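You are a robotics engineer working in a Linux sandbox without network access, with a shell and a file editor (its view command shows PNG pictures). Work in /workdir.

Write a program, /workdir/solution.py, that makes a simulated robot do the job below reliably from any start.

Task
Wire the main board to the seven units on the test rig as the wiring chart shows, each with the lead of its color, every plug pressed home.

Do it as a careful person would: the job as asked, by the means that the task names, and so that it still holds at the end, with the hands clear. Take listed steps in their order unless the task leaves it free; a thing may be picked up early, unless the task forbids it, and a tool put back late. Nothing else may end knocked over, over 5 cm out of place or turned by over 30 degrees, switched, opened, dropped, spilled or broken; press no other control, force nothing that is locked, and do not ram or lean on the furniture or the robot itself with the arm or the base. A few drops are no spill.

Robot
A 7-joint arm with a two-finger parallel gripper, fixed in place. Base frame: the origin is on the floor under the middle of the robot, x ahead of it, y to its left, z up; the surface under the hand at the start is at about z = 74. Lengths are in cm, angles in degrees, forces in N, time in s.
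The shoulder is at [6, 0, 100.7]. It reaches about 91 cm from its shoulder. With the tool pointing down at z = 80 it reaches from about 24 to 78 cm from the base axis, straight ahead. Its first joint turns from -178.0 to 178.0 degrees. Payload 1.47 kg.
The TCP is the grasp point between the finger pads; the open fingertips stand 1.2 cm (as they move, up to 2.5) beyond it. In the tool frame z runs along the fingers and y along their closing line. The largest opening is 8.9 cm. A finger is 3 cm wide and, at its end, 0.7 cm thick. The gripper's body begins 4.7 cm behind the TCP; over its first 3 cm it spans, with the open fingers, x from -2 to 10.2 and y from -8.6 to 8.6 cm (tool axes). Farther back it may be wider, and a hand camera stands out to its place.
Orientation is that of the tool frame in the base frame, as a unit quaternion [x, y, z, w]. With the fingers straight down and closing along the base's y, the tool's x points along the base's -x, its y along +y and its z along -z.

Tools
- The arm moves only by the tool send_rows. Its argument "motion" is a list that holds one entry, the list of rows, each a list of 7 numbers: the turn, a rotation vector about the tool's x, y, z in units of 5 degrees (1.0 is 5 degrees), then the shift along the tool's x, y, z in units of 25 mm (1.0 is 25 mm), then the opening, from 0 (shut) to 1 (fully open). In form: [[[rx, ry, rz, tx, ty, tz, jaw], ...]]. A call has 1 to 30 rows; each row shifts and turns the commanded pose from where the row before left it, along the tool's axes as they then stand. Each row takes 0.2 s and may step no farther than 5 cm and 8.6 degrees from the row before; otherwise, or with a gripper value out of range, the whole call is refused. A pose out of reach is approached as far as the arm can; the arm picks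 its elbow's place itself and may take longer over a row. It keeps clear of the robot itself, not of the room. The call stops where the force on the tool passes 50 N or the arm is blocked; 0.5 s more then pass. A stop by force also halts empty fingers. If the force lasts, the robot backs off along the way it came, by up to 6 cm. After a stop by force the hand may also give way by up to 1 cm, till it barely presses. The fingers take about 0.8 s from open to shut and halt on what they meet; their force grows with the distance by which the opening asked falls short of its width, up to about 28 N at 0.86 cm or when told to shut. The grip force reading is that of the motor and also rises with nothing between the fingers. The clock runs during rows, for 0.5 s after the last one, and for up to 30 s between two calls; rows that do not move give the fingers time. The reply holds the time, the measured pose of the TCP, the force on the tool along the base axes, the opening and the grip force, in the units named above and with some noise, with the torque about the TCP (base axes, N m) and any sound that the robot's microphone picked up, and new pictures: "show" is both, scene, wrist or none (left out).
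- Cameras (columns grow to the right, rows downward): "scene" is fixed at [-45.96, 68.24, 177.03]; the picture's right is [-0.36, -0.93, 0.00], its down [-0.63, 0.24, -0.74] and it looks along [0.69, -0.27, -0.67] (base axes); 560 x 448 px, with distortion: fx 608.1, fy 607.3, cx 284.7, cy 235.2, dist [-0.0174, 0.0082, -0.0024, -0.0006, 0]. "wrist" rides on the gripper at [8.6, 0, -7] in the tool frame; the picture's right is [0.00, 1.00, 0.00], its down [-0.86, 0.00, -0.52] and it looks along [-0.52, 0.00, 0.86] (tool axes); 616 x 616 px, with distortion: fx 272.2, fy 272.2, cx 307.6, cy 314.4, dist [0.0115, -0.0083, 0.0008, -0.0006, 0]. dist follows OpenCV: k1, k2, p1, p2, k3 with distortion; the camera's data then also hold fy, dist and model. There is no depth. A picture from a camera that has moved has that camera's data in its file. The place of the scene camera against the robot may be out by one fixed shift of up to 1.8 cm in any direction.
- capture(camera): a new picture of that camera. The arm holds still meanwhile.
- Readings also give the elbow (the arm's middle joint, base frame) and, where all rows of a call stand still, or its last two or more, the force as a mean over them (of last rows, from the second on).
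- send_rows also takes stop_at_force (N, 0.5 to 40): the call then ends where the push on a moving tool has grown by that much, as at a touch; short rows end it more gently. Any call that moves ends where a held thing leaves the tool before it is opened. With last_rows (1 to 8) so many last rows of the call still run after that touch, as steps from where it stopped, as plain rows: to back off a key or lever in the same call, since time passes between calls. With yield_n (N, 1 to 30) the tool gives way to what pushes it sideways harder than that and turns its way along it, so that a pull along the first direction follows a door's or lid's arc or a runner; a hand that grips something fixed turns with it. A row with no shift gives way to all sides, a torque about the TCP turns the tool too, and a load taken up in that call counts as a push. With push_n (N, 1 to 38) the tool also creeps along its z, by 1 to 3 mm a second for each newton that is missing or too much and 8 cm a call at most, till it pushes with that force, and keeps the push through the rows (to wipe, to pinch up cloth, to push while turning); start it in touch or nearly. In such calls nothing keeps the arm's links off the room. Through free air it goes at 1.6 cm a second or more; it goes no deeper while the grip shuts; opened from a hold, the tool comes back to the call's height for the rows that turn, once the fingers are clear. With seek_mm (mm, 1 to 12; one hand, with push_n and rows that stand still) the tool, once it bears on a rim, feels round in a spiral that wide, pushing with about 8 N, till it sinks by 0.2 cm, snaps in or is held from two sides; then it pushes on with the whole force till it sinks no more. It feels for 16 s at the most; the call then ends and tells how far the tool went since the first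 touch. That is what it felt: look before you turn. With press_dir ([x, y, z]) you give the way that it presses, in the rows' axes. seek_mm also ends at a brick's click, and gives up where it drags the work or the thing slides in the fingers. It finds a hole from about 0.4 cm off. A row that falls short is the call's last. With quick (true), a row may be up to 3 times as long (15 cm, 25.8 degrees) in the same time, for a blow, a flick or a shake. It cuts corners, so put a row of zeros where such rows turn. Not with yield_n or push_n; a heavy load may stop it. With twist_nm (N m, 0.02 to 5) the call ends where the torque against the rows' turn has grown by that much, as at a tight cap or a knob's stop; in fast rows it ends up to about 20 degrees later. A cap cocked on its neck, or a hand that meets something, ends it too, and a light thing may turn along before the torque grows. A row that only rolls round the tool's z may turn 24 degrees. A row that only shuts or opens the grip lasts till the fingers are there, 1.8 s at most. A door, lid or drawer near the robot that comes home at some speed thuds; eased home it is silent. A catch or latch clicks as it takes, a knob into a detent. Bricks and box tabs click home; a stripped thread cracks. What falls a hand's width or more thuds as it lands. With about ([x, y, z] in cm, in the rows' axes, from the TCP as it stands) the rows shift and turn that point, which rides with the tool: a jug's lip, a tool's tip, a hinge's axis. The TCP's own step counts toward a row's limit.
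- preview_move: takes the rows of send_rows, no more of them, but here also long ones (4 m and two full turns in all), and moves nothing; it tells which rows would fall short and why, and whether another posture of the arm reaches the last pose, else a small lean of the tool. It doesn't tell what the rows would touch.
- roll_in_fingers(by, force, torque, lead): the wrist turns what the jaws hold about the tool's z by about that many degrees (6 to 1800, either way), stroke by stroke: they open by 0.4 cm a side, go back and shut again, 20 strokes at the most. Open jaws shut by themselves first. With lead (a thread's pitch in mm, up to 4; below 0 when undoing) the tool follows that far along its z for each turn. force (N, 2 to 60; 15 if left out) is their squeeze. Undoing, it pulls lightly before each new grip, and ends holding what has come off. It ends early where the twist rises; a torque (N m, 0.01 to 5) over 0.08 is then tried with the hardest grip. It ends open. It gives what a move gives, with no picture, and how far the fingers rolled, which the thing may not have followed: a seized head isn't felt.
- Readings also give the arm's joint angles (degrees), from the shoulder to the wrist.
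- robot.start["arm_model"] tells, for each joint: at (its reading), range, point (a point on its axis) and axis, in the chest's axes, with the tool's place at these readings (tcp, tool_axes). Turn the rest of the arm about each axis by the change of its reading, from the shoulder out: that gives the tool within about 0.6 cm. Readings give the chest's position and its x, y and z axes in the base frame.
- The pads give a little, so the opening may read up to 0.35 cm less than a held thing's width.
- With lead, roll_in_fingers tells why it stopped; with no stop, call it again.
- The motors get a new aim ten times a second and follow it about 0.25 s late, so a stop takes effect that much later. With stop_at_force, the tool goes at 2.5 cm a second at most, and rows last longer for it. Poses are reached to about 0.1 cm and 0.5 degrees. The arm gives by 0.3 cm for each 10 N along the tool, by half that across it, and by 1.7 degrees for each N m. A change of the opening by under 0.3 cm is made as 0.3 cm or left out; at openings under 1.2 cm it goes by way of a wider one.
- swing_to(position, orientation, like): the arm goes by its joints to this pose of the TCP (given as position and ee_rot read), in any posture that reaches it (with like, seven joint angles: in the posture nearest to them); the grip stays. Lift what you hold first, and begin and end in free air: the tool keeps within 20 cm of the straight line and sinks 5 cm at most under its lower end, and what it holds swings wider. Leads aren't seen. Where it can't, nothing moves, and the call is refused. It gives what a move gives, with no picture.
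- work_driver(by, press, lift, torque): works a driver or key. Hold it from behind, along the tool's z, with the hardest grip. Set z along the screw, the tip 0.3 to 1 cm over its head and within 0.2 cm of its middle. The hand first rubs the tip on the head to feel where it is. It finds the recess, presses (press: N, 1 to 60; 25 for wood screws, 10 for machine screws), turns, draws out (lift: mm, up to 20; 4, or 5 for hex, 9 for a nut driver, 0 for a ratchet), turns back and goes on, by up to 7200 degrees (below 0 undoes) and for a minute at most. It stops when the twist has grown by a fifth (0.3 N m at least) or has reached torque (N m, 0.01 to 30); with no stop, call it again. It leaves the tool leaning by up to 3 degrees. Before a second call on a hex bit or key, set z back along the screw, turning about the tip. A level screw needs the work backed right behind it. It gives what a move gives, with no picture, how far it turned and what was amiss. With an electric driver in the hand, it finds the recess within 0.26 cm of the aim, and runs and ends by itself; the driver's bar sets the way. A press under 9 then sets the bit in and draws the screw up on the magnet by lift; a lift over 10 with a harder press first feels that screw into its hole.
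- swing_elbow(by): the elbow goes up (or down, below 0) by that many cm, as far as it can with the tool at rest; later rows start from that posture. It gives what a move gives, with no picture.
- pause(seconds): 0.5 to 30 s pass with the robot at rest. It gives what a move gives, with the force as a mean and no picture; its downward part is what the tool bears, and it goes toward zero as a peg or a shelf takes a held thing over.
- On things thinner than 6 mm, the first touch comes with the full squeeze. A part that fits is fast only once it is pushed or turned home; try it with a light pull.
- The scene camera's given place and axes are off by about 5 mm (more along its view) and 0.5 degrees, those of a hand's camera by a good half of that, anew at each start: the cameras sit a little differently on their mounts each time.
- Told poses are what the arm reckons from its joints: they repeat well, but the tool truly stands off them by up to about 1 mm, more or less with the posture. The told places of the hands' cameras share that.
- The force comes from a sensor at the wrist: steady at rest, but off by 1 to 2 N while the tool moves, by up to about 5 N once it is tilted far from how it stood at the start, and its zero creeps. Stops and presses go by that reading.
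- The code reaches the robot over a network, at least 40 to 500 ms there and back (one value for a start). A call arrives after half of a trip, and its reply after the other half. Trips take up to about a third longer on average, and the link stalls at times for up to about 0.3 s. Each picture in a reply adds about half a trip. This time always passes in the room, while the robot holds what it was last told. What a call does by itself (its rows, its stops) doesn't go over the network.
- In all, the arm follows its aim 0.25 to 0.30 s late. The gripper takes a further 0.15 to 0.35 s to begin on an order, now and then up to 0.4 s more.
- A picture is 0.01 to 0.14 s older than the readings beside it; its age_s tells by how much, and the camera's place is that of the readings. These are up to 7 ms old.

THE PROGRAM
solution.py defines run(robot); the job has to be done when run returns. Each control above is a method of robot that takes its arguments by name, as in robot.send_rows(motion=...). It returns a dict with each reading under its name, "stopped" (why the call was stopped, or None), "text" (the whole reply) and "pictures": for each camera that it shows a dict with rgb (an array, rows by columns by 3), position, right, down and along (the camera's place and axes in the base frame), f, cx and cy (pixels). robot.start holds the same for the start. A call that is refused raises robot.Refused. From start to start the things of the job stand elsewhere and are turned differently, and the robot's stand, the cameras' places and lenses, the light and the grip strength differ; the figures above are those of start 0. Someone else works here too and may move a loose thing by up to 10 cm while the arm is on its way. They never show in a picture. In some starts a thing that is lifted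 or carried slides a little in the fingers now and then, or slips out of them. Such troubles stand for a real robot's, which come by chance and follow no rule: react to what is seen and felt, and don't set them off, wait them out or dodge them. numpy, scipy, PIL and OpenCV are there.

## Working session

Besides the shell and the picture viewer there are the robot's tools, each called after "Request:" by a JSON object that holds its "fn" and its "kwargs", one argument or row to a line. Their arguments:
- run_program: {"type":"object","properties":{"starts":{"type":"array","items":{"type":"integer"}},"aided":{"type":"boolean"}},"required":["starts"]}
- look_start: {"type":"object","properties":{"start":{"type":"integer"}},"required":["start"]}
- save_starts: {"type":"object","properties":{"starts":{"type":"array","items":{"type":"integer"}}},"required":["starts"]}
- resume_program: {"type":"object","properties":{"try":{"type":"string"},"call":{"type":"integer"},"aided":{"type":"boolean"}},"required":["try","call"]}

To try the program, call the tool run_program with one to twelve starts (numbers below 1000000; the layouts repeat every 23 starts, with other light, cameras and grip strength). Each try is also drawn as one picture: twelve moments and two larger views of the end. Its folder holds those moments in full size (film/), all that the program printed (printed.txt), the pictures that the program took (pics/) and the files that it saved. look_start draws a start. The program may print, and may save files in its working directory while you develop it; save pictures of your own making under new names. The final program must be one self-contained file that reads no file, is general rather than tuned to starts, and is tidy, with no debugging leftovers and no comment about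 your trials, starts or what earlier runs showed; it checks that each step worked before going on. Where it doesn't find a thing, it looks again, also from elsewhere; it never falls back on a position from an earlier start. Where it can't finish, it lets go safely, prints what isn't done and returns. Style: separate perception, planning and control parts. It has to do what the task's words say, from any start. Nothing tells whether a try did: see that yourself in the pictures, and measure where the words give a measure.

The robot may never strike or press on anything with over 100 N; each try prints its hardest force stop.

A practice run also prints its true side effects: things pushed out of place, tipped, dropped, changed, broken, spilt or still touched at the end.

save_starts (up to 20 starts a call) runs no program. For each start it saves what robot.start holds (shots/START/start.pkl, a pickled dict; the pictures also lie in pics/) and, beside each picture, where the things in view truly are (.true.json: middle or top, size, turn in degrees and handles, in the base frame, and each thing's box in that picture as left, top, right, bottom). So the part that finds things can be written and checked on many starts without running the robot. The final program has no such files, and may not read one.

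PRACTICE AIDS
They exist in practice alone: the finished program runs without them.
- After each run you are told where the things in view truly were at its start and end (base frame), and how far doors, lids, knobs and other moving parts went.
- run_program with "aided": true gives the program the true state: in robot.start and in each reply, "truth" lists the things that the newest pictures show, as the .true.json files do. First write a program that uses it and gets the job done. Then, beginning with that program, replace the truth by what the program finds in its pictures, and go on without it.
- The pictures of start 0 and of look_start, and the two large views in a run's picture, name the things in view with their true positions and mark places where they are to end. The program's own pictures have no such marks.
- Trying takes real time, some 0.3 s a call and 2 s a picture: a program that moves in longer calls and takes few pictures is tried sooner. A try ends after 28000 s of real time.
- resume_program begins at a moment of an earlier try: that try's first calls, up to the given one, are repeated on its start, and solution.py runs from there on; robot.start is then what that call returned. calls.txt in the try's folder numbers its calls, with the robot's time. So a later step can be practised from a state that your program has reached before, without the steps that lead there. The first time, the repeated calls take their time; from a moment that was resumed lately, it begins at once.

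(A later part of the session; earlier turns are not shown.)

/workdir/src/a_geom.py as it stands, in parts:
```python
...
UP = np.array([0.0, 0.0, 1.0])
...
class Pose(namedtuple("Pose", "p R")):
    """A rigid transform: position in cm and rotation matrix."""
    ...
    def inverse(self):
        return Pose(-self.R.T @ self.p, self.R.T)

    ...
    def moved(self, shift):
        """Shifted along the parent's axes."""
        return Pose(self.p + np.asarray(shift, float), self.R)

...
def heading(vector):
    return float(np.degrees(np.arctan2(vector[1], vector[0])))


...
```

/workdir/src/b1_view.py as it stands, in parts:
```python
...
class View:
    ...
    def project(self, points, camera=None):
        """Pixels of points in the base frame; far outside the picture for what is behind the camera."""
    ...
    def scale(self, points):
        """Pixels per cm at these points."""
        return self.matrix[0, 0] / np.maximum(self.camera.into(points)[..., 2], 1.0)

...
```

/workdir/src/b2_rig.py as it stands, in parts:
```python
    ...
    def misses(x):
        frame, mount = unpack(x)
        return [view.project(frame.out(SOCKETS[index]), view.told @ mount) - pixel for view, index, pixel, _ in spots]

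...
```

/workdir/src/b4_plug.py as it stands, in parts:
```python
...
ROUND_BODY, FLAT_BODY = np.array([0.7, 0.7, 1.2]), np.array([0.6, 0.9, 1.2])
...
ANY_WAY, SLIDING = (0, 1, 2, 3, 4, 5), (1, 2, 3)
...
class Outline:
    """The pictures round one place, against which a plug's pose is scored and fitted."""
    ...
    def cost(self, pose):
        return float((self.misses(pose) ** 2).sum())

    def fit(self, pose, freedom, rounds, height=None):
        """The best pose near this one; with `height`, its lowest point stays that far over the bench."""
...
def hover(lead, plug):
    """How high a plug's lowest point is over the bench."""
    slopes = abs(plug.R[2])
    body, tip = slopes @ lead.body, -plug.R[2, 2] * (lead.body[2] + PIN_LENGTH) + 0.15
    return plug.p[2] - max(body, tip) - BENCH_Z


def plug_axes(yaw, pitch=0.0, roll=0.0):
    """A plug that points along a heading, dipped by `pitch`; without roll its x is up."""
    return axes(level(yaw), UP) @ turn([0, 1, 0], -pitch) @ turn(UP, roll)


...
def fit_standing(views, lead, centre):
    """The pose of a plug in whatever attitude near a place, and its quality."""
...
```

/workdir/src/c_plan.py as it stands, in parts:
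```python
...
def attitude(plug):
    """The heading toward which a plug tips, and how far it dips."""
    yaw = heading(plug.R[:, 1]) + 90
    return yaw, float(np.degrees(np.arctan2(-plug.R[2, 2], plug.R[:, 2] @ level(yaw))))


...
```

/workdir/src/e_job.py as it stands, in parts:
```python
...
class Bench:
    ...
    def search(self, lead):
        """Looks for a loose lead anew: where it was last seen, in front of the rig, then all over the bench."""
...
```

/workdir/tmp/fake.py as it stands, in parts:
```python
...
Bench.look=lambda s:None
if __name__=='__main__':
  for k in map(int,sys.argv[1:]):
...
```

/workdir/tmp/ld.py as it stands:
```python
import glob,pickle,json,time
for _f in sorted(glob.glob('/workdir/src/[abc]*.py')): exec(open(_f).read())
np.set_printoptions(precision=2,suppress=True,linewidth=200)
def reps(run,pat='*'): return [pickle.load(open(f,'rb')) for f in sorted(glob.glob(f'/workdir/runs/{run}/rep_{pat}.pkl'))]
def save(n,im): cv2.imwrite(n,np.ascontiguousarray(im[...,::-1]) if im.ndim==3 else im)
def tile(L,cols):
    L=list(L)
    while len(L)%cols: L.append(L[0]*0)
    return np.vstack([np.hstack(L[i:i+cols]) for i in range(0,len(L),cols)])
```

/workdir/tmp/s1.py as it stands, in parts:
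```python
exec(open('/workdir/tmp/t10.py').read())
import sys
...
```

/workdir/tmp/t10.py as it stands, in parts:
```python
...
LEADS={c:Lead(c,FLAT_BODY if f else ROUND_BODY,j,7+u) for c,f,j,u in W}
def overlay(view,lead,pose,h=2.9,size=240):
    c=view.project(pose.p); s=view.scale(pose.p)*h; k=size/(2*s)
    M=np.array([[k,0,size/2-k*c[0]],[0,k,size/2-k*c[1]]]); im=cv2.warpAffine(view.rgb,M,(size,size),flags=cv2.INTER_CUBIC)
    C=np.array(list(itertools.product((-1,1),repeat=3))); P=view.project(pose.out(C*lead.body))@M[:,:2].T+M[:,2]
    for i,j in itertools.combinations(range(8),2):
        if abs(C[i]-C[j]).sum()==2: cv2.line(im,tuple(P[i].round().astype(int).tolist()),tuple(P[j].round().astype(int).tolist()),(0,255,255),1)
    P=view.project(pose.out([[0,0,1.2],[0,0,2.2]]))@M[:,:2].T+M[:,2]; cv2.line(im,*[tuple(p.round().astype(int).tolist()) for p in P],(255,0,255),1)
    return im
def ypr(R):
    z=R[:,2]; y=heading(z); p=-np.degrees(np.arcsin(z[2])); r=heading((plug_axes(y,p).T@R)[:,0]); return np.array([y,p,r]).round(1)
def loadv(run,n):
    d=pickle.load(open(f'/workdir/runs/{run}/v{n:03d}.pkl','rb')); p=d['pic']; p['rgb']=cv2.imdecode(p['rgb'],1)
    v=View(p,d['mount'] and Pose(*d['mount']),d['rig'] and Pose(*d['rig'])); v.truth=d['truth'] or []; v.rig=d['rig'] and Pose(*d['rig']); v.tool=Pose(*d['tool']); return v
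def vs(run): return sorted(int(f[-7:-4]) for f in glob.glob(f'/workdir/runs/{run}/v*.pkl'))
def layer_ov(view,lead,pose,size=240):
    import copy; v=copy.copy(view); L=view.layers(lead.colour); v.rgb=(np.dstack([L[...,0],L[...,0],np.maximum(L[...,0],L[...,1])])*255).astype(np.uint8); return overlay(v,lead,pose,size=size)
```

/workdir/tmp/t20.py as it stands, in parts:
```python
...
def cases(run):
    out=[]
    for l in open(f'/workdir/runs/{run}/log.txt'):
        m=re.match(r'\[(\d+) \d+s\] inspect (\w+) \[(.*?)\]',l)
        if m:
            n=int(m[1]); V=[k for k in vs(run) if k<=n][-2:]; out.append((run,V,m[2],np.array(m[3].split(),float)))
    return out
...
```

```bash
cd /workdir; for r in runs/013*; do ls -l --time-style=full-iso $r/v0{0,1}*.pkl | head -1; ls -l --time-style=full-iso $r/log.txt $r/film.png; done; sed -n '727,736p' runs/013_start0/calls.txt; grep -n "preview" -r tmp/*.py | head; ls runs/00[2-4]*; cat runs/002_start1/printed.txt | head -40
```

```text
-rw-r--r-- 1 agent agent 506444 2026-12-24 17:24:12.440433470 +0000 runs/013_start0/v004.pkl
-rw-r--r-- 1 agent agent 1484695 1970-01-01 00:00:00.000000000 +0000 runs/013_start0/film.png
-rw-r--r-- 1 agent agent   16958 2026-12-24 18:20:17.394231713 +0000 runs/013_start0/log.txt
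-rw-r--r-- 1 agent agent 601962 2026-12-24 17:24:12.415703452 +0000 runs/013_start1/v003.pkl
-rw-r--r-- 1 agent agent 1515890 1970-01-01 00:00:00.000000000 +0000 runs/013_start1/film.png
-rw-r--r-- 1 agent agent   10769 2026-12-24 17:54:46.964163814 +0000 runs/013_start1/log.txt
-rw-r--r-- 1 agent agent 541553 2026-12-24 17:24:10.881254593 +0000 runs/013_start11/v003.pkl
-rw-r--r-- 1 agent agent 1543281 1970-01-01 00:00:00.000000000 +0000 runs/013_start11/film.png
-rw-r--r-- 1 agent agent    8629 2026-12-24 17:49:39.960167273 +0000 runs/013_start11/log.txt
-rw-r--r-- 1 agent agent 537810 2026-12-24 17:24:11.336896186 +0000 runs/013_start3/v003.pkl
-rw-r--r-- 1 agent agent 1430071 1970-01-01 00:00:00.000000000 +0000 runs/013_start3/film.png
-rw-r--r-- 1 agent agent   13414 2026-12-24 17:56:22.243440675 +0000 runs/013_start3/log.txt
727 1247.1 s send_rows
728 1247.3 s capture
729 1248.9 s send_rows
730 1249.1 s capture
731 1250.8 s send_rows
732 1252.2 s send_rows
733 1257.5 s send_rows
734 1259.6 s send_rows
735 1259.8 s capture
736 1264.9 s send_rows
tmp/e5.py:13:        r=robot.preview_move(motion=[rows]); print('--',side,lean,n,r['text'][:420])
runs/002_start1:
calls.txt
film
film.png
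pics
printed.txt
rep_000_a.pkl
rep_001_b.pkl
rep_002_b.pkl
rep_003_b.pkl
rep_004_c.pkl
rep_005_c.pkl
rep_006_c.pkl
rep_007_d.pkl
rep_008_d.pkl
rep_009_d.pkl
rep_010_d.pkl
rep_011_e.pkl
rep_012_e.pkl
rep_013_e.pkl
solution.py

runs/003_start1:
calls.txt
film
film.png
pics
printed.txt
rep_000_pre.pkl
rep_001_down.pkl
rep_002_grip.pkl
rep_003_lift.pkl
rep_004_upright.pkl
rep_005_upright.pkl
rep_006_high.pkl
rep_007_high.pkl
rep_008_high.pkl
rep_009_high.pkl
solution.py

runs/004_start1:
calls.txt
film
film.png
pics
printed.txt
rep_001_grip.pkl
rep_002_carry.pkl
rep_003_lay.pkl
rep_004_pre.pkl
rep_005_touch.pkl
rep_006_seek.pkl
rep_007_open.pkl
rep_008_back.pkl
rep_009_look.pkl
rep_010_grip.pkl
rep_011_carry.pkl
rep_012_lay.pkl
rep_013_pre.pkl
rep_014_touch.pkl
rep_015_seek.pkl
rep_016_open.pkl
rep_017_back.pkl
rep_018_look.pkl
solution.py
a t 1.5 err [ 0.    0.   -0.06] [ 0.   0.2 -0.1] F [-0.1, 0.1, 0.0] w 8.88 0.0 q [83.1, -51.5, -78.1, 115.1, -50.4, 83.4, -160.2] None real 3.9
time: 1.5
position: [50.0, -14.0, 95.94]
ee_rot: [-0.001, 1.0, 0.0, -0.002]
ft_force: [-0.1, 0.1, 0.0]
wrist_torque: [-0.01, -0.01, -0.01]
width: 8.88
gripper_force: 0.0
joint angles: [83.1, -51.5, -78.1, 115.1, -50.4, 83.4, -160.2]
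elbow: [8.39, -22.7, 119.8]
joints allow a turn about the tool's z of: [360.0, -20.0]
chest position: [0.0, 0.01, 100.7]
chest axes: [[1.0, 0.0, 0.0], [0.0, 1.0, 0.0], [0.0, 0.0, 1.0]]
b t 3.7 err [0.1  0.02 0.02] [ 0.1 -0.5  0.1] F [0.0, 0.1, -0.1] w 8.88 0.1 q [101.7, -51.8, -94.2, 124.4, -58.9, 66.4, -141.8] None real 3.0
b t 5.4 err [ 0.   -0.05 -0.03] [-0.3  0.  -0.1] F [-0.1, 0.0, 0.2] w 8.88 0.1 q [91.1, -54.6, -95.8, 119.5, -59.9, 69.0, -157.1] None real 2.6
b t 7.6 err [0.   0.06 0.03] [0.2 0.2 0. ] F [0.0, -0.2, -0.2] w 8.88 0.2 q [87.8, -57.5, -99.9, 108.4, -61.0, 72.4, -171.3] None real 3.0
c t 10.1 err [-0.06 -0.02 -0.01] [ 0.1 -0.2  0. ] F [0.2, 0.2, 0.2] w 8.88 0.0 q [111.9, -61.8, -106.8, 79.5, -56.9, 105.3, -175.4] None real 3.7
c t 11.8 err [-0.02 -0.05  0.03] [ 0.1 -0.2  0.1] F [0.3, 0.4, 0.2] w 8.88 0.1 q [114.0, -60.2, -102.0, 91.7, -51.8, 102.3, -160.4] None real 2.7
c t 13.5 err [ 0.07 -0.03  0.09] [-0.2  0.3  0.1] F [0.0, 0.0, 0.0] w 8.88 0.1 q [122.5, -60.7, -99.9, 95.9, -47.4, 99.8, -147.3] None real 2.9
 t 15.4 err [-0.07 -0.02  0.05] [ 0.1 -0.2  0. ] F [0.0, -0.1, 0.1] w 8.88 0.0 q [87.5, -57.9, -73.6, 134.9, -56.3, 78.0, -136.5] None real 1.5
d t 18.1 err [-0.01  0.02  0.08] [-0.5  0.1  0. ] F [0.0, 0.1, 0.3] w 8.88 0.1 q [101.6, -50.7, -77.1, 153.7, -59.8, 60.2, -108.2] None real 3.2
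d t 19.4 err [0.06 0.07 0.01] [ 0.3  0.2 -0.1] F [0.1, 0.3, 0.4] w 8.88 0.0 q [108.5, -46.8, -88.0, 153.8, -65.9, 53.4, -105.2] None real 3.3
d t 21.1 err [ 0.01 -0.04  0.06] [ 0.1 -0.2  0. ] F [0.2, 0.3, 0.2] w 8.88 0.0 q [133.4, -45.6, -92.9, 135.2, -57.0, 58.6, -102.2] None real 2.6
d t 22.4 err [-0.01  0.03  0.01] [-0.3  0.3 -0.2] F [0.1, 0.0, 0.0] w 8.88 0.0 q [138.5, -47.4, -101.4, 135.3, -62.3, 54.1, -100.0] None real 2.6
e t 25.1 err [-0.09 -0.03 -0.05] [ 0.2 -0.5  0.1] F [0.1, 0.1, 0.2] w 2.64 0.1 q [102.7, -51.7, -68.8, 141.2, -50.8, 72.2, -114.9] None real 4.3
e t 28.5 err [-0.01 -0.02  0.03] [-0.1 -0.   0. ] F [-0.3, -0.1, 0.1] w 1.35 0.1 q [82.5, -51.7, -52.0, 168.4, -99.4, 56.7, -78.1] None real 4.5
e t 34.1 err [0.   0.   0.08] [-0.4  0.  -0.2] F [0.0, -0.4, -0.1] w 0.0 22.6 q [155.3, -77.7, -78.6, 115.6, -70.4, 139.5, -175.5] None real 6.7
[{'name': 'red lead', 'centre': [49.6, -47.3, 74.3], 'corners': [[62.0, -46.4, 74.7], [37.2, -48.3, 74.7], [37.2, -48.3, 74.7], [62.0, -46.4, 74.7]], 'top_z': 74.7}, {'name': 'red plug', 'centre': [35.3, -48.5, 74.7], 'size': [1.4, 1.4, 4.2], 'yaw': -86.0, 'tilt': 90, 'foot_top_z': [74.0, 75.4]}, {'name': 'red plug', 'centre': [63.9, -46.3, 74.7], 'size': [1.4, 1.4, 4.2], 'yaw': -86.0, 'tilt': 90, 'foot_top_z': [74.0, 75.4]}, {'name': 'blue lead', 'centre': [51.1, 23.2, 74.3], 'corners': [[38.8, 24.6, 74.7], [38.8, 24.6, 74.7], [63.4, 21.6, 74.7], [63.4, 21.6, 74.7]], 'top_z': 74.7}, {'name': 'blue plug', 'centre': [36.9, 24.9, 74.7], 'size': [1.4, 1.4, 4.2], 'yaw': -97.0, 'tilt': 90, 'foot_top_z': [74.0, 75.4]}, {'name': 'blue plug', 'centre': [65.3, 21.4, 74.7], 'size': [1.4, 1.4, 4.2], 'yaw': -97.0, 'tilt': 90, 'foot_top_z': [74.0, 75.4]}, {'name': 'white lead', 'centre': [45.7, 14.4, 74.3], 'corners': [[33.3, 15.1,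 74.6], [33.3, 15.1, 74.6], [58.1, 13.4, 74.6], [58.1, 13.4, 74.6]], 'top_z': 74.6}, {'name': 'white plug', 'centre': [31.4, 15.2, 74.6], 'size': [1.8, 1.2, 4.2], 'yaw': -94.0, 'tilt': 90, 'foot_top_z': [74.0, 75.2]}, {'name': 'white plug', 'centre': [60.0, 13.3, 74.6], 'size': [1.8, 1.2, 4.2], 'yaw': -94.0, 'tilt': 90, 'foot_top_z': [74.0, 75.2]}, {'name': 'yellow lead', 'centre': [46.0, -41.7, 74.3], 'corners': [[58.4, -41.7, 74.7], [33.6, -42.0, 74.7], [33.6, -42.0, 74.7], [58.4, -41.7, 74.7]], 'top_z': 74.7}, {'name': 'yellow plug', 'centre': [31.7, -42.0, 74.7], 'size': [1.4, 1.4, 4.2], 'yaw': -89.0, 'tilt': 90, 'foot_top_z': [74.0, 75.4]}, {'name': 'yellow plug', 'centre': [60.3, -41.6, 74.7], 'size': [1.4, 1.4, 4.2], 'yaw': -89.0, 'tilt': 90, 'foot_top_z': [74.0, 75.4]}, {'name': 'purple lead', 'centre': [50.9, -55.7, 74.3], 'corners': [[38.6, -54.8, 74.6], [38.6, -54.8, 74.6], [63.3, -56.9, 74.6], [63.3, -56.9, 74.6]], 'top_z': 74.6}, {'name': 'purple plug', 'centre': [36.7, -54.6, 74.6], 'size': [1.8, 1.2, 4.2], 'yaw': -95.0, 'tilt': 90, 'foot_top_z': [74.0, 75.2]}, {'name': 'purple plug', 'centre': [65.2, -57.1, 74.6], 'size': [1.8, 1.2, 4.2], 'yaw': -95.0, 'tilt': 90, 'foot_top_z': [74.0, 75.2]}, {'name': 'orange lead', 'centre': [42.2, 20.7, 74.3], 'corners': [[29.8, 21.1, 74.7], [29.8, 21.1, 74.7], [54.6, 20.2, 74.7], [54.6, 20.2, 74.7]], 'top_z': 74.7}]
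```

```bash
cd /workdir; cat > tmp/t30.py <<'E'
exec(open('/workdir/tmp/t10.py').read())
import re
def held(runs):
    out=[]
    for run in runs:
        col=None
        for l in open(f'/workdir/runs/{run}/log.txt'):
            m=re.search(r'== \w+ (\w+)',l)
            if m: col=m[1]
            if 'carried' in l:
                n=int(l[1:].split()[0]); v=loadv(run,n); d=pickle.load(open(f'/workdir/runs/{run}/v{n:03d}.pkl','rb'))
                hold=Pose(*d['grip'][0]); w=d['grip'][1]; P=v.tool@hold.inverse(); lead=LEADS[col]
                lead=lead._replace(body=np.array([lead.body[:2].sum()-w/2,w/2,1.2]))
                c=[t for t in v.truth if t['name']==col+' plug' and np.linalg.norm(t['centre']-P.p)<1.5]
                T=None
                if c:
                    t=c[0]; yaw,dip=attitude(P)
                    T=Pose(np.array(t['centre']),plug_axes(yaw,90-t['tilt']))
                out.append((run,n,col,lead,v,P,T))
    return out
if __name__=='__main__' and 'NOMAIN' not in globals():
    H=held(['013_start0','013_start1','013_start3'])
    L=[]
    for run,n,col,lead,v,P,T in H:
        if (run[-1],n) in [('1',94),('1',121),('1',177),('1',394),('1',367),('0',67),('0',38),('3',75),('3',603),('3',653),('0',519),('1',631)]:
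            c=v.project(P.p); s=v.scale(P.p)*2.8; k=360/(2*s)
            im=cv2.warpAffine(v.rgb,np.array([[k,0,180-k*c[0]],[0,k,180-k*c[1]]]),(360,360),flags=cv2.INTER_CUBIC)
            im=(255*(im/255.)**.7).astype(np.uint8)
            cv2.putText(im,f'{run[-1]} {n} d{attitude(T)[1]-attitude(P)[1]:.0f}',(3,14),0,.5,(255,255,0),1); L.append(im)
    save('tmp/o.png',tile(L,4))
E
python tmp/t30.py
```

```text
(no output)
```

View /workdir/tmp/o.png

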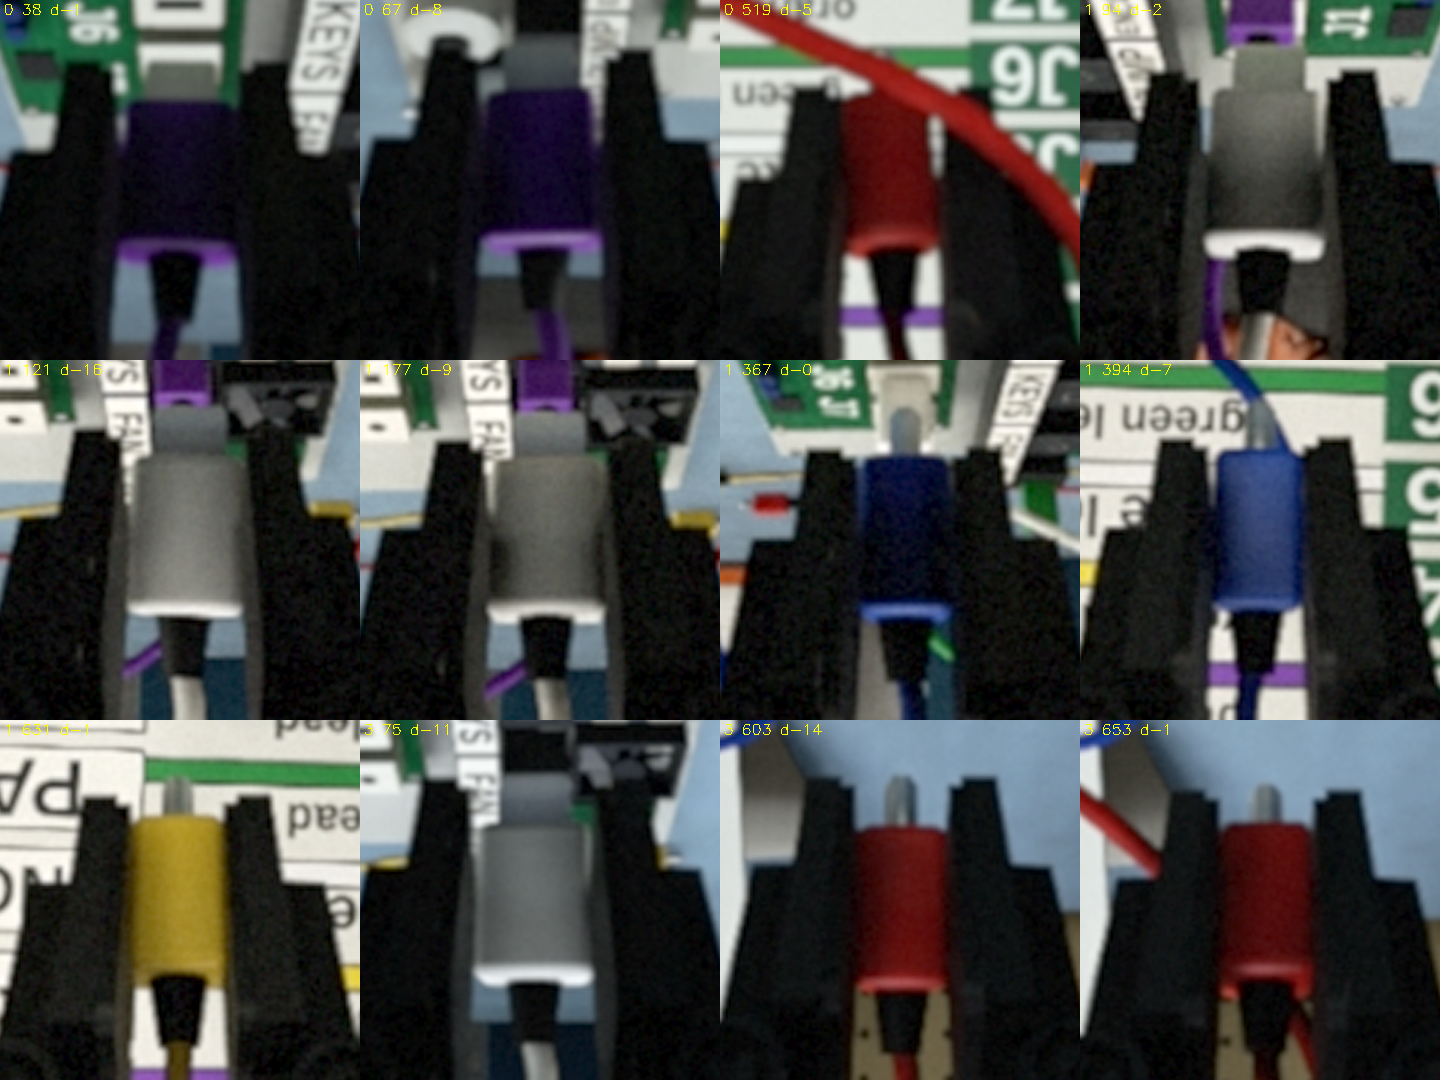

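```bash
cd /workdir; cat > tmp/t31.py <<'E'
exec(open('/workdir/tmp/t10.py').read())
import re
def grasps(runs):
    out=[]
    for run in runs:
        ins=None
        for l in open(f'/workdir/runs/{run}/log.txt'):
            m=re.match(r'\[(\d+) \d+s\]\s+inspect (\w+) \[(.*?)\] \[(.*?)\]',l)
            if m: ins=(int(m[1]),m[2],np.array(m[3].split(),float),np.array(m[4].split(),float))
            if 'grasped' in l or 'SETBACK grasp' in l:
                n=int(l[1:].split()[0]); V=[k for k in vs(run) if ins[0]<k<=n]
                out.append((run,ins,[k for k in vs(run) if k<=ins[0]][-2:],V,l.strip()))
    return out
def tr(v,col,p):
    c=[t for t in v.truth if t['name']==col+' plug' and np.linalg.norm(t['centre']-p)<2.5]
    return c[0] if c else None
if 'NOMAIN' not in globals():
  for run,(n,col,p,a),I,V,l in grasps(['013_start0','013_start1','013_start3','013_start11']):
    if len(V)<2 or abs(a[1])<3: continue
    views=[loadv(run,k) for k in I+V]; rig=views[0].rig; P=rig.out(p); T=[tr(v,col,P) for v in views]
    if None in T: continue
    lead=LEADS[col]; pose,q=fit_standing(views[:2],lead,P); s=f'{run[-2:]} {n} {col[:3]} '+re.sub(r'.*grasped (lean \d+).*',r'\1',l)[:8]+f' true pitch {[90-t["tilt"] for t in T[1:]]} moved {(np.array(T[3]["centre"])-T[1]["centre"])@plug_axes(a[0]+heading(rig.R[:,0]))} fit {ypr(pose.R)[1]:.0f} '
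    for v in views[2:]:
        for pitch in (0.2,0.07):
            o=Outline([v],lead,pose.p,pitch)
            # freedom in the un-rolled frame
            y,pp,r=ypr(pose.R)
            def f(x): 
                Q=Pose(pose.p+plug_axes(y)@[0,x[0],x[1]],plug_axes(y+57*x[2],pp+57*x[3],r)); return Q.moved(-UP*hover(lead,Q))
            x=np.zeros(4)
            for it in range(6):
                m=o.misses(f(x)); J=np.array([o.misses(f(x+0.02*e))-m for e in np.eye(4)])/0.02
                x=x-np.linalg.solve(J@J.T+np.diag([.02,.02,.02,.02 if pitch<.1 else 9]),J@m)
            pose=f(x)
        s+=f'{ypr(pose.R)[1]:.0f} '
    print(s)
E
python tmp/t31.py
```

```text
Traceback (most recent call last):
  File "/workdir/tmp/t31.py", line 20, in <module>
    views=[loadv(run,k) for k in I+V]; rig=views[0].rig; P=rig.out(p); T=[tr(v,col,P) for v in views]
           ~~~~~^^^^^^^
  File "<string>", line 15, in loadv
FileNotFoundError: [Errno 2] No such file or directory: '/workdir/runs/013_start0/v057.pkl'
```

```bash
cd /workdir; sed -i "s|int(f\[-7:-4\]) for f in|int(f.split('/v')[-1][:-4]) for f in|" tmp/t10.py; time python tmp/t31.py
```

```text
t0 58 pur lean 67 true pitch [10, 10, 1] moved [-0.2  -0.09  0.05] fit 8 -1 -1 
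t0 141 whi [151 256 true pitch [17, 11, 1] moved [-0.3   0.44  0.84] fit 17 11 1 
t0 428 blu [437 740 true pitch [50, 55, 36] moved [0. 0. 0.] fit 35 13 15 
t0 507 red lean 59 true pitch [20, 18, 15] moved [-0.2  -0.06 -0.08] fit 19 12 11 
t0 698 yel lean 56 true pitch [22, 22, 22] moved [0. 0. 0.] fit 20 26 24 
t0 868 red lean 68 true pitch [30, 30, 30] moved [0. 0. 0.] fit 29 26 27 
t0 931 red lean 68 true pitch [25, 25, 25] moved [0. 0. 0.] fit 24 17 15 
t1 54 pur lean 67 true pitch [18, 18, 16] moved [0. 0. 0.] fit 16 22 8 
t1 112 whi lean 68 true pitch [20, 18, 4] moved [-0.3   0.1   0.01] fit 20 20 8 
t1 167 whi lean 68 true pitch [29, 29, 22] moved [-0.1  -0.07 -0.12] fit 29 35 26 
t1 260 whi lean 62 true pitch [21, 21, 21] moved [0. 0. 0.] fit 19 18 18 
t1 385 blu lean 62 true pitch [8, 7, 0] moved [-0.2  -0.11  0.08] fit 7 4 -1 
t1 547 yel [556 969 true pitch [48, 39, 16] moved [-0.5   0.64  0.65] fit 22 44 15 
t1 563 yel [570 989 true pitch [21, 21, 19] moved [ 0.    0.08 -0.11] fit 20 23 21 
t1 592 yel lean 68 true pitch [16, 16, 16] moved [0. 0. 0.] fit 13 16 18 
t1 622 yel lean 68 true pitch [37, 37, 37] moved [ 0.    0.04 -0.14] fit 39 43 46 
t1 682 red lean 62 true pitch [21, 21, 21] moved [0. 0. 0.] fit 19 14 14 
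t3 63 whi lean 68 true pitch [25, 26, 12] moved [-0.2   0.18  0.13] fit 23 28 12 
t3 127 whi lean 68 true pitch [19, 19, 19] moved [0. 0. 0.] fit 18 22 21 
t3 158 whi lean 62 true pitch [34, 34, 34] moved [-0.1  0.1  0.1] fit 35 40 30 
t3 370 yel lean 68 true pitch [13, 13, 13] moved [0. 0. 0.] fit 10 10 10 
t3 399 yel lean 62 true pitch [15, 15, 15] moved [0. 0. 0.] fit 15 13 15 
t3 460 blu lean 60 true pitch [14, 14, 14] moved [0. 0. 0.] fit 8 13 15 
t3 527 pur lean 68 true pitch [20, 20, 20] moved [0. 0. 0.] fit 22 12 19 
t3 593 red lean 68 true pitch [15, 15, 3] moved [-0.2   0.09 -0.27] fit 15 3 2 
t3 642 red lean 68 true pitch [28, 28, 28] moved [0. 0. 0.] fit 28 30 12 
11 54 pur lean 68 true pitch [20, 20, 20] moved [0. 0. 0.] fit 25 14 12 
11 123 whi lean 68 true pitch [11, 11, 11] moved [0. 0. 0.] fit 11 16 17 
11 156 whi lean 68 true pitch [10, 10, 11] moved [0. 0. 0.] fit 11 17 18 
11 219 blu lean 60 true pitch [18, 20, 17] moved [0. 0. 0.] fit 24 23 18 
11 428 yel lean 68 true pitch [17, 16, 8] moved [-0.1   0.16  0.23] fit 18 21 5 
11 539 red lean 68 true pitch [11, 11, 11] moved [0. 0. 0.] fit 8 8 11 
11 570 red lean 68 true pitch [42, 42, 42] moved [0. 0. 0.] fit 42 44 41 
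real	0m14.212s
user	0m23.330s
sys	0m0.242s
```

```bash
cd /workdir; cat > tmp/t32.py <<'E'
NOMAIN=1
exec(open('/workdir/tmp/t31.py').read())
L=[]
for run,(n,col,p,a),I,V,l in grasps(['013_start0','013_start1','013_start3']):
    if (run[-1],n) not in [('0',141),('0',237),('1',547),('1',563),('3',248),('3',815),('0',507)]: continue
    views=[loadv(run,k) for k in I+V]; rig=views[0].rig; P=rig@Pose(p,plug_axes(*a)); lead=LEADS[col]
    for v in views[:2]: L.append(overlay(v,lead,P,2.9,230))
    for v in views[:2]: 
        c=v.project(P.p); s=v.scale(P.p)*2.9; k=230/(2*s); L.append(cv2.warpAffine(v.rgb,np.array([[k,0,115-k*c[0]],[0,k,115-k*c[1]]]),(230,230),flags=cv2.INTER_CUBIC))
    for v in views[2:]: L.append(cv2.resize(v.rgb[240:560,150:470],(230,230)))
    cv2.putText(L[-1],f'{run[-1]} {n}',(3,14),0,.5,(255,255,0),1)
save('tmp/o.png',tile(L,6))
E
python tmp/t32.py
```

```text
(no output)
```

View /workdir/tmp/o.png

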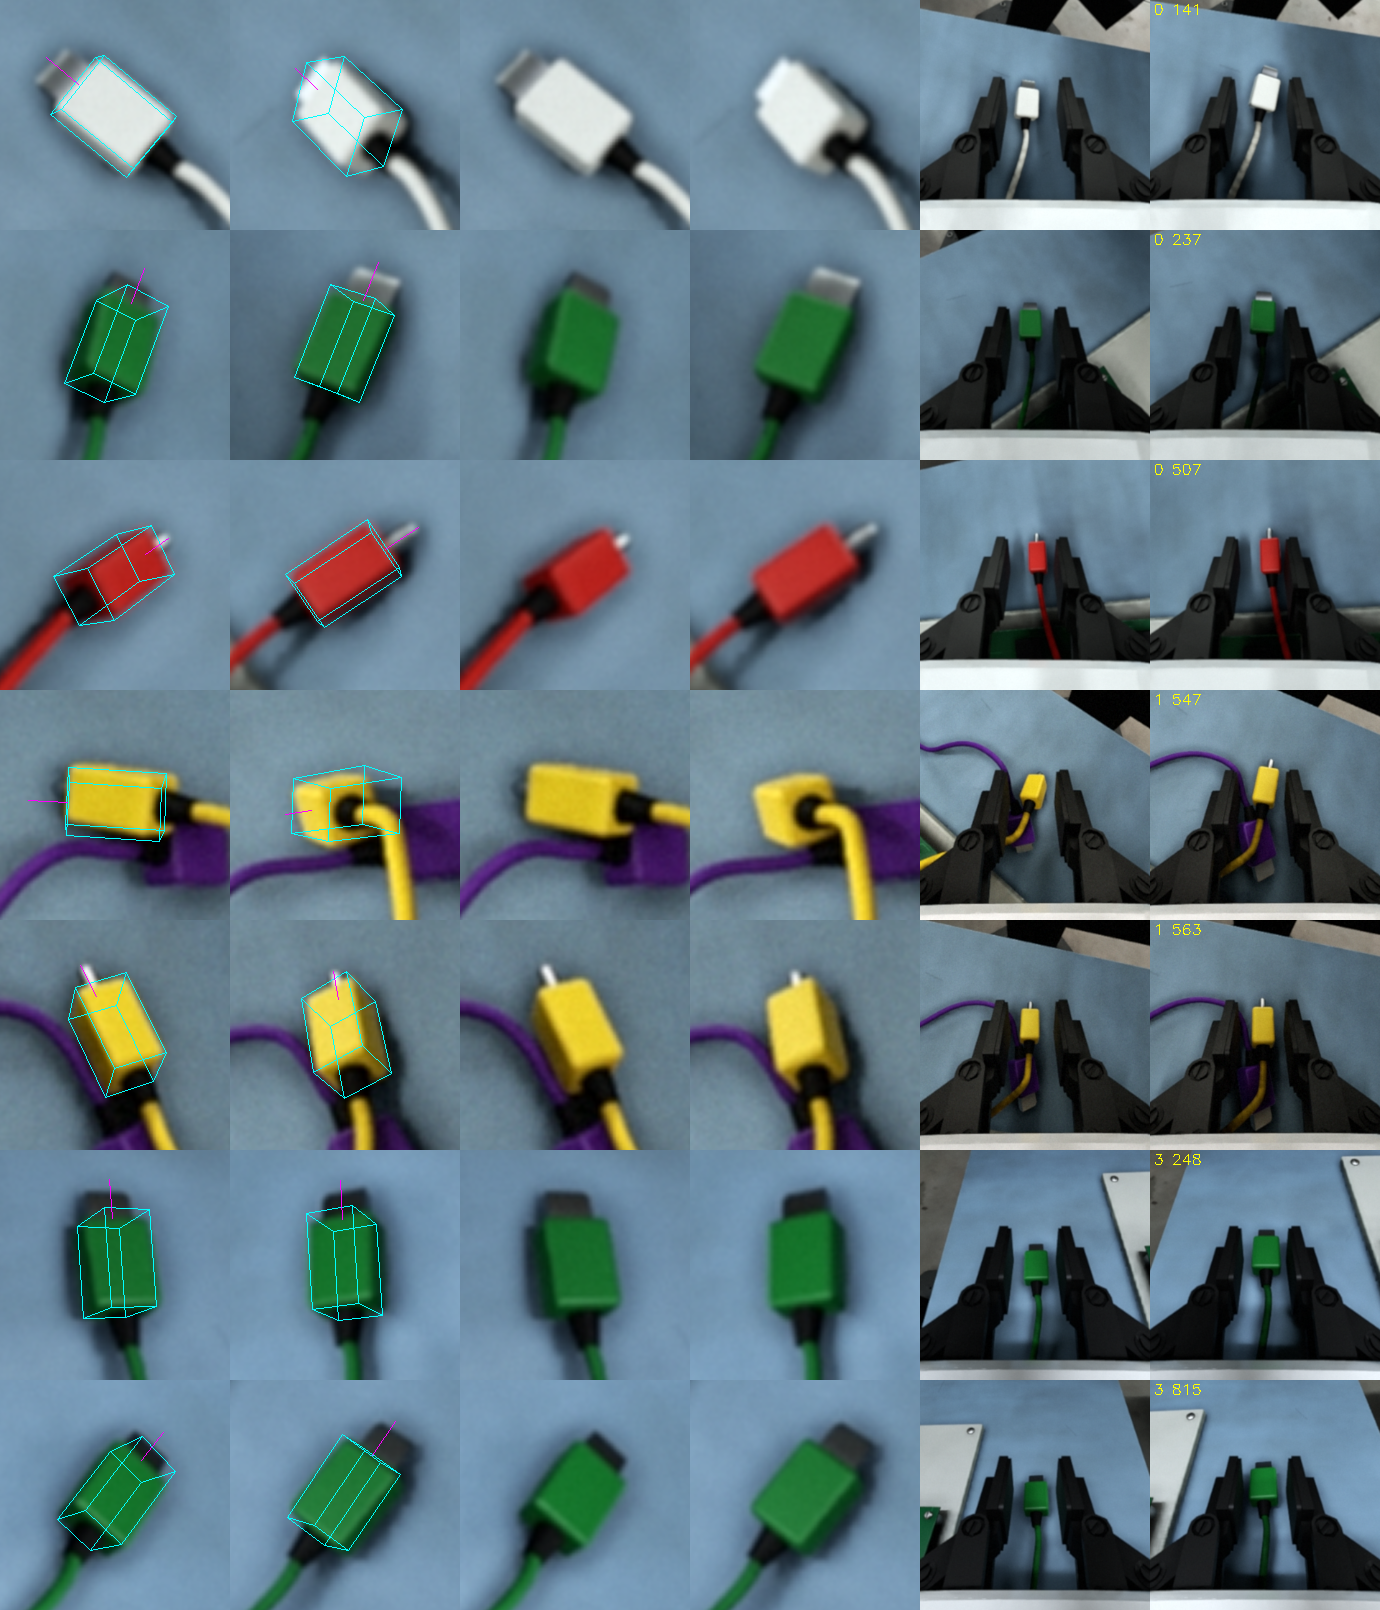

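```bash
cd /workdir; cat > tmp/t33.py <<'E'
NOMAIN=1
exec(open('/workdir/tmp/t31.py').read())
L=[]
for run,(n,col,p,a),I,V,l in grasps(['013_start0','013_start1','013_start3','013_start11']):
    lead=LEADS[col]
    views=[loadv(run,k) for k in I]; rig=views[0].rig; P=rig@Pose(p,plug_axes(*a))
    fine=Outline(views,lead,P.p,0.09); s=''
    if lead.body is FLAT_BODY:
      for h in (0.0,None):
        for roll in (0,90):
            Q=fine.fit(Pose(P.p,plug_axes(a[0]+heading(rig.R[:,0]),a[1],roll)),ANY_WAY,8,h); s+=f'| {fine.cost(Q):.2f} {ypr(Q.R)[1:].round()} h{hover(lead,Q):.2f} '
      t=tr(views[1],col,P.p)
      print(run[-2:],n,col[:3],a,s,t and (90-t['tilt'],round(t['centre'][2]-74,1)))
    if (run[-1],n) in [('0',237),('3',248),('3',815)]:
        for v in views: L.append(layer_ov(v,lead,P))
save('tmp/o.png',tile(L,6))
E
python tmp/t33.py
```

```text
t0 26 pur [87. -0.  0.] | 0.74 [0. 8.] h0.00 | 1.96 [-4. 67.] h0.00 | 0.73 [-2. 12.] h-0.12 | 0.97 [-5. 70.] h-0.50  (0, 0.6)
t0 58 pur [-107.    8.    6.] | 1.49 [8. 5.] h0.00 | 2.50 [ 1. 87.] h0.00 | 1.49 [8. 5.] h0.01 | 2.45 [ 5. 84.] h-0.29  (10, 0.8)
t0 109 whi [90. -0.  0.] | 1.65 [-0. -5.] h0.00 | 3.57 [-4. 72.] h0.00 | 1.65 [-1. -8.] h-0.08 | 3.27 [-4. 72.] h-0.38  (0, 0.6)
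t0 141 whi [-89.   9. -28.] | 2.07 [17.  3.] h0.00 | 3.51 [ 9. 98.] h0.00 | 2.05 [16. -1.] h0.11 | 3.44 [ 17. 100.] h-0.31  (17, 0.9)
t0 158 whi [-118.   -0.    0.] | 1.10 [ 2. 11.] h0.00 | 2.36 [ 0. 95.] h0.00 | 1.10 [ 2. 11.] h0.01 | 2.33 [-2. 98.] h-0.18  (4, 0.7)
t0 192 gre [82. -0.  0.] | 0.99 [  2. -18.] h0.00 | 1.09 [ 0. 86.] h0.00 | 0.70 [ -4. -25.] h-0.31 | 0.55 [-12.  89.] h-0.49  None
t0 224 gre [-120.   24.   13.] | 1.18 [25.  7.] h0.00 | 1.41 [ 8. 79.] h0.00 | 1.10 [27. 15.] h-0.20 | 1.16 [30. 77.] h-0.45  None
t0 237 gre [-122.   -0.   85.] | 1.00 [ 2. 30.] h0.00 | 0.77 [-1. 85.] h0.00 | 0.95 [ 9. 27.] h-0.17 | 0.77 [-2. 84.] h-0.07  None
t0 270 gre [ 4. -0.  0.] | 1.02 [ 1. -5.] h0.00 | 1.22 [-1. 86.] h0.00 | 0.74 [ -6. -23.] h-0.37 | 0.50 [-13.  88.] h-0.55  None
t0 304 gre [-45.  35. 105.] | 2.54 [ 42. -34.] h0.00 | 1.89 [ 34. 101.] h0.00 | 2.50 [ 44. -34.] h-0.10 | 1.78 [ 35. 103.] h-0.29  None
t1 22 pur [85. -0.  0.] | 0.70 [-1.  5.] h0.00 | 1.76 [ -4. 123.] h0.00 | 0.68 [-1.  8.] h-0.07 | 0.74 [ -3. 131.] h-0.46  (0, 0.6)
t1 54 pur [-57.  16. 178.] | 1.38 [17. -1.] h0.00 | 2.22 [ 1. 96.] h0.00 | 1.33 [19. -5.] h-0.17 | 2.00 [22. 95.] h-0.60  (18, 0.9)
t1 84 whi [86. -0.  0.] | 1.22 [-3.  1.] h0.00 | 2.84 [-2. 91.] h0.00 | 1.28 [-1. 10.] h-0.10 | 2.77 [-7. 94.] h-0.29  (0, 0.6)
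t1 112 whi [-97.  20.   3.] | 2.23 [19.  3.] h0.00 | 3.86 [14. 97.] h0.00 | 2.22 [18.  1.] h0.09 | 3.77 [ 20. 102.] h-0.35  (20, 1.0)
t1 167 whi [-105.   29.    8.] | 1.81 [29.  8.] h0.00 | 3.30 [27. 90.] h0.00 | 1.81 [28.  5.] h0.07 | 3.16 [32. 92.] h-0.32  (29, 1.1)
t1 226 whi [12. -0.  0.] | 1.02 [-2. -1.] h0.00 | 2.30 [ -7. 138.] h0.00 | 1.02 [-3. -1.] h-0.00 | 1.06 [ -4. 133.] h-0.45  (0, 0.6)
t1 260 whi [ -74.   19. -103.] | 1.23 [19. -5.] h0.00 | 0.39 [19. 87.] h0.00 | 1.18 [18. -1.] h0.32 | 0.38 [18. 88.] h0.10  (21, 1.3)
t1 289 gre [95. -0.  0.] | 0.67 [1. 1.] h0.00 | 1.57 [-3. 86.] h0.00 | 0.58 [ -2. -18.] h-0.30 | 0.86 [-11.  92.] h-0.55  None
t1 319 gre [-120.   19.    7.] | 0.92 [20.  5.] h0.00 | 1.38 [ 2. 79.] h0.00 | 0.90 [21.  8.] h-0.08 | 1.27 [22. 80.] h-0.40  None
t3 25 whi [107.  -0.   0.] | 0.77 [-1.  4.] h0.00 | 1.89 [-4. 91.] h0.00 | 0.77 [-2.  5.] h-0.02 | 1.60 [-6. 92.] h-0.34  (0, 0.6)
t3 63 whi [-100.   23.   13.] | 1.30 [23. 13.] h0.00 | 2.04 [20. 90.] h0.00 | 1.29 [22.  8.] h0.09 | 1.99 [24. 94.] h-0.22  (25, 1.0)
t3 127 whi [177.  18.   7.] | 0.95 [18.  7.] h0.00 | 1.83 [ 8. 91.] h0.00 | 0.94 [17.  4.] h0.08 | 1.76 [19. 94.] h-0.32  (19, 1.0)
t3 158 whi [-89.  35.  46.] | 2.47 [36. -4.] h0.00 | 2.42 [38. 74.] h0.00 | 2.46 [35.  0.] h0.11 | 2.41 [39. 73.] h-0.09  (34, 1.6)
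t3 219 gre [-78.  -0.   0.] | 1.12 [-6. 10.] h0.00 | 1.04 [-0. 81.] h0.00 | 0.96 [-16.  15.] h-0.39 | 0.80 [-19.  79.] h-0.63  None
t3 248 gre [179.   1.  92.] | 1.11 [ 1. 40.] h0.00 | 0.61 [ 1. 92.] h0.00 | 1.09 [ 1. 40.] h-0.10 | 0.61 [ 0. 92.] h0.02  None
t3 263 gre [179.   1.  96.] | 1.18 [-0. 28.] h0.00 | 0.71 [ 1. 96.] h0.00 | 1.20 [  3. -27.] h-0.07 | 0.64 [ 2. 96.] h-0.15  None
t3 281 gre [-180.    1.   99.] | 1.41 [8. 6.] h0.00 | 0.85 [  1. 100.] h0.00 | 1.40 [11. 11.] h-0.09 | 0.79 [  8. 100.] h-0.27  None
t3 496 pur [85. -0.  0.] | 0.78 [-3.  4.] h0.00 | 1.86 [  2. 118.] h0.00 | 0.67 [-2. 10.] h-0.18 | 0.90 [-5. 69.] h-0.58  (0, 0.6)
t3 527 pur [-85.  22. 168.] | 1.62 [22.  8.] h0.00 | 2.25 [18. 91.] h0.00 | 1.54 [21. -7.] h0.09 | 2.21 [24. 90.] h-0.19  (20, 1.2)
t3 746 gre [-171.   -0.   91.] | 1.19 [-2. 41.] h0.00 | 0.63 [ 0. 91.] h0.00 | 1.09 [-2. 48.] h-0.23 | 0.63 [-2. 92.] h-0.07  None
t3 761 gre [-173.    1.   97.] | 1.26 [ 3. 29.] h0.00 | 0.71 [ 1. 97.] h0.00 | 1.34 [  4. -22.] h0.05 | 0.71 [ 1. 97.] h-0.04  None
t3 777 gre [-9. -0.  0.] | 1.45 [-14.  -0.] h0.00 | 1.24 [-2. 81.] h0.00 | 1.30 [-20.   6.] h-0.34 | 0.91 [-23.  80.] h-0.64  None
t3 799 gre [178.   1.  92.] | 1.13 [ 2. 36.] h0.00 | 0.63 [ 1. 92.] h0.00 | 1.08 [ 3. 40.] h-0.18 | 0.62 [ 1. 92.] h-0.04  None
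t3 815 gre [ 3.  0. 95.] | 1.16 [ 4. 23.] h0.00 | 0.75 [ 1. 96.] h0.00 | 1.19 [  7. -16.] h-0.00 | 0.69 [ 7. 95.] h-0.20  None
t3 834 gre [179.   4. 100.] | 1.44 [14.  5.] h0.00 | 0.87 [  4. 100.] h0.00 | 1.33 [14. 19.] h-0.19 | 0.76 [ 15. 100.] h-0.33  None
11 22 pur [93. -0.  0.] | 0.79 [-3.  1.] h0.00 | 2.07 [  1. 125.] h0.00 | 0.68 [-2.  1.] h-0.10 | 0.74 [ -4. 127.] h-0.59  (0, 0.6)
11 54 pur [-114.   25.  -88.] | 2.58 [28.  4.] h0.00 | 0.38 [25. 92.] h0.00 | 2.46 [20.  2.] h0.37 | 0.37 [24. 92.] h0.07  (20, 1.3)
11 101 whi [-82.  -0.   0.] | 0.80 [-2. -2.] h0.00 | 1.81 [  4. 139.] h0.00 | 0.80 [-2. -2.] h0.01 | 0.87 [ -5. 131.] h-0.46  (0, 0.6)
11 123 whi [179.  11.  -2.] | 0.93 [11.  1.] h0.00 | 2.16 [ 0. 90.] h0.00 | 0.92 [10. -1.] h0.03 | 2.16 [ 0. 90.] h-0.12  (11, 0.8)
11 156 whi [-109.   11.   -1.] | 1.27 [11.  0.] h0.00 | 2.75 [ 1. 89.] h0.00 | 1.27 [10. -1.] h0.03 | 2.67 [14. 93.] h-0.46  (10, 0.8)
11 257 gre [96. -0.  0.] | 1.19 [0. 2.] h0.00 | 2.12 [-6. 89.] h0.00 | 1.16 [-3. 17.] h-0.26 | 1.30 [-13.  82.] h-0.79  None
11 290 gre [-117.   27. -174.] | 1.79 [25.  8.] h0.00 | 2.40 [21. 90.] h0.00 | 1.78 [26. 10.] h-0.08 | 2.10 [33. 88.] h-0.40  None
```

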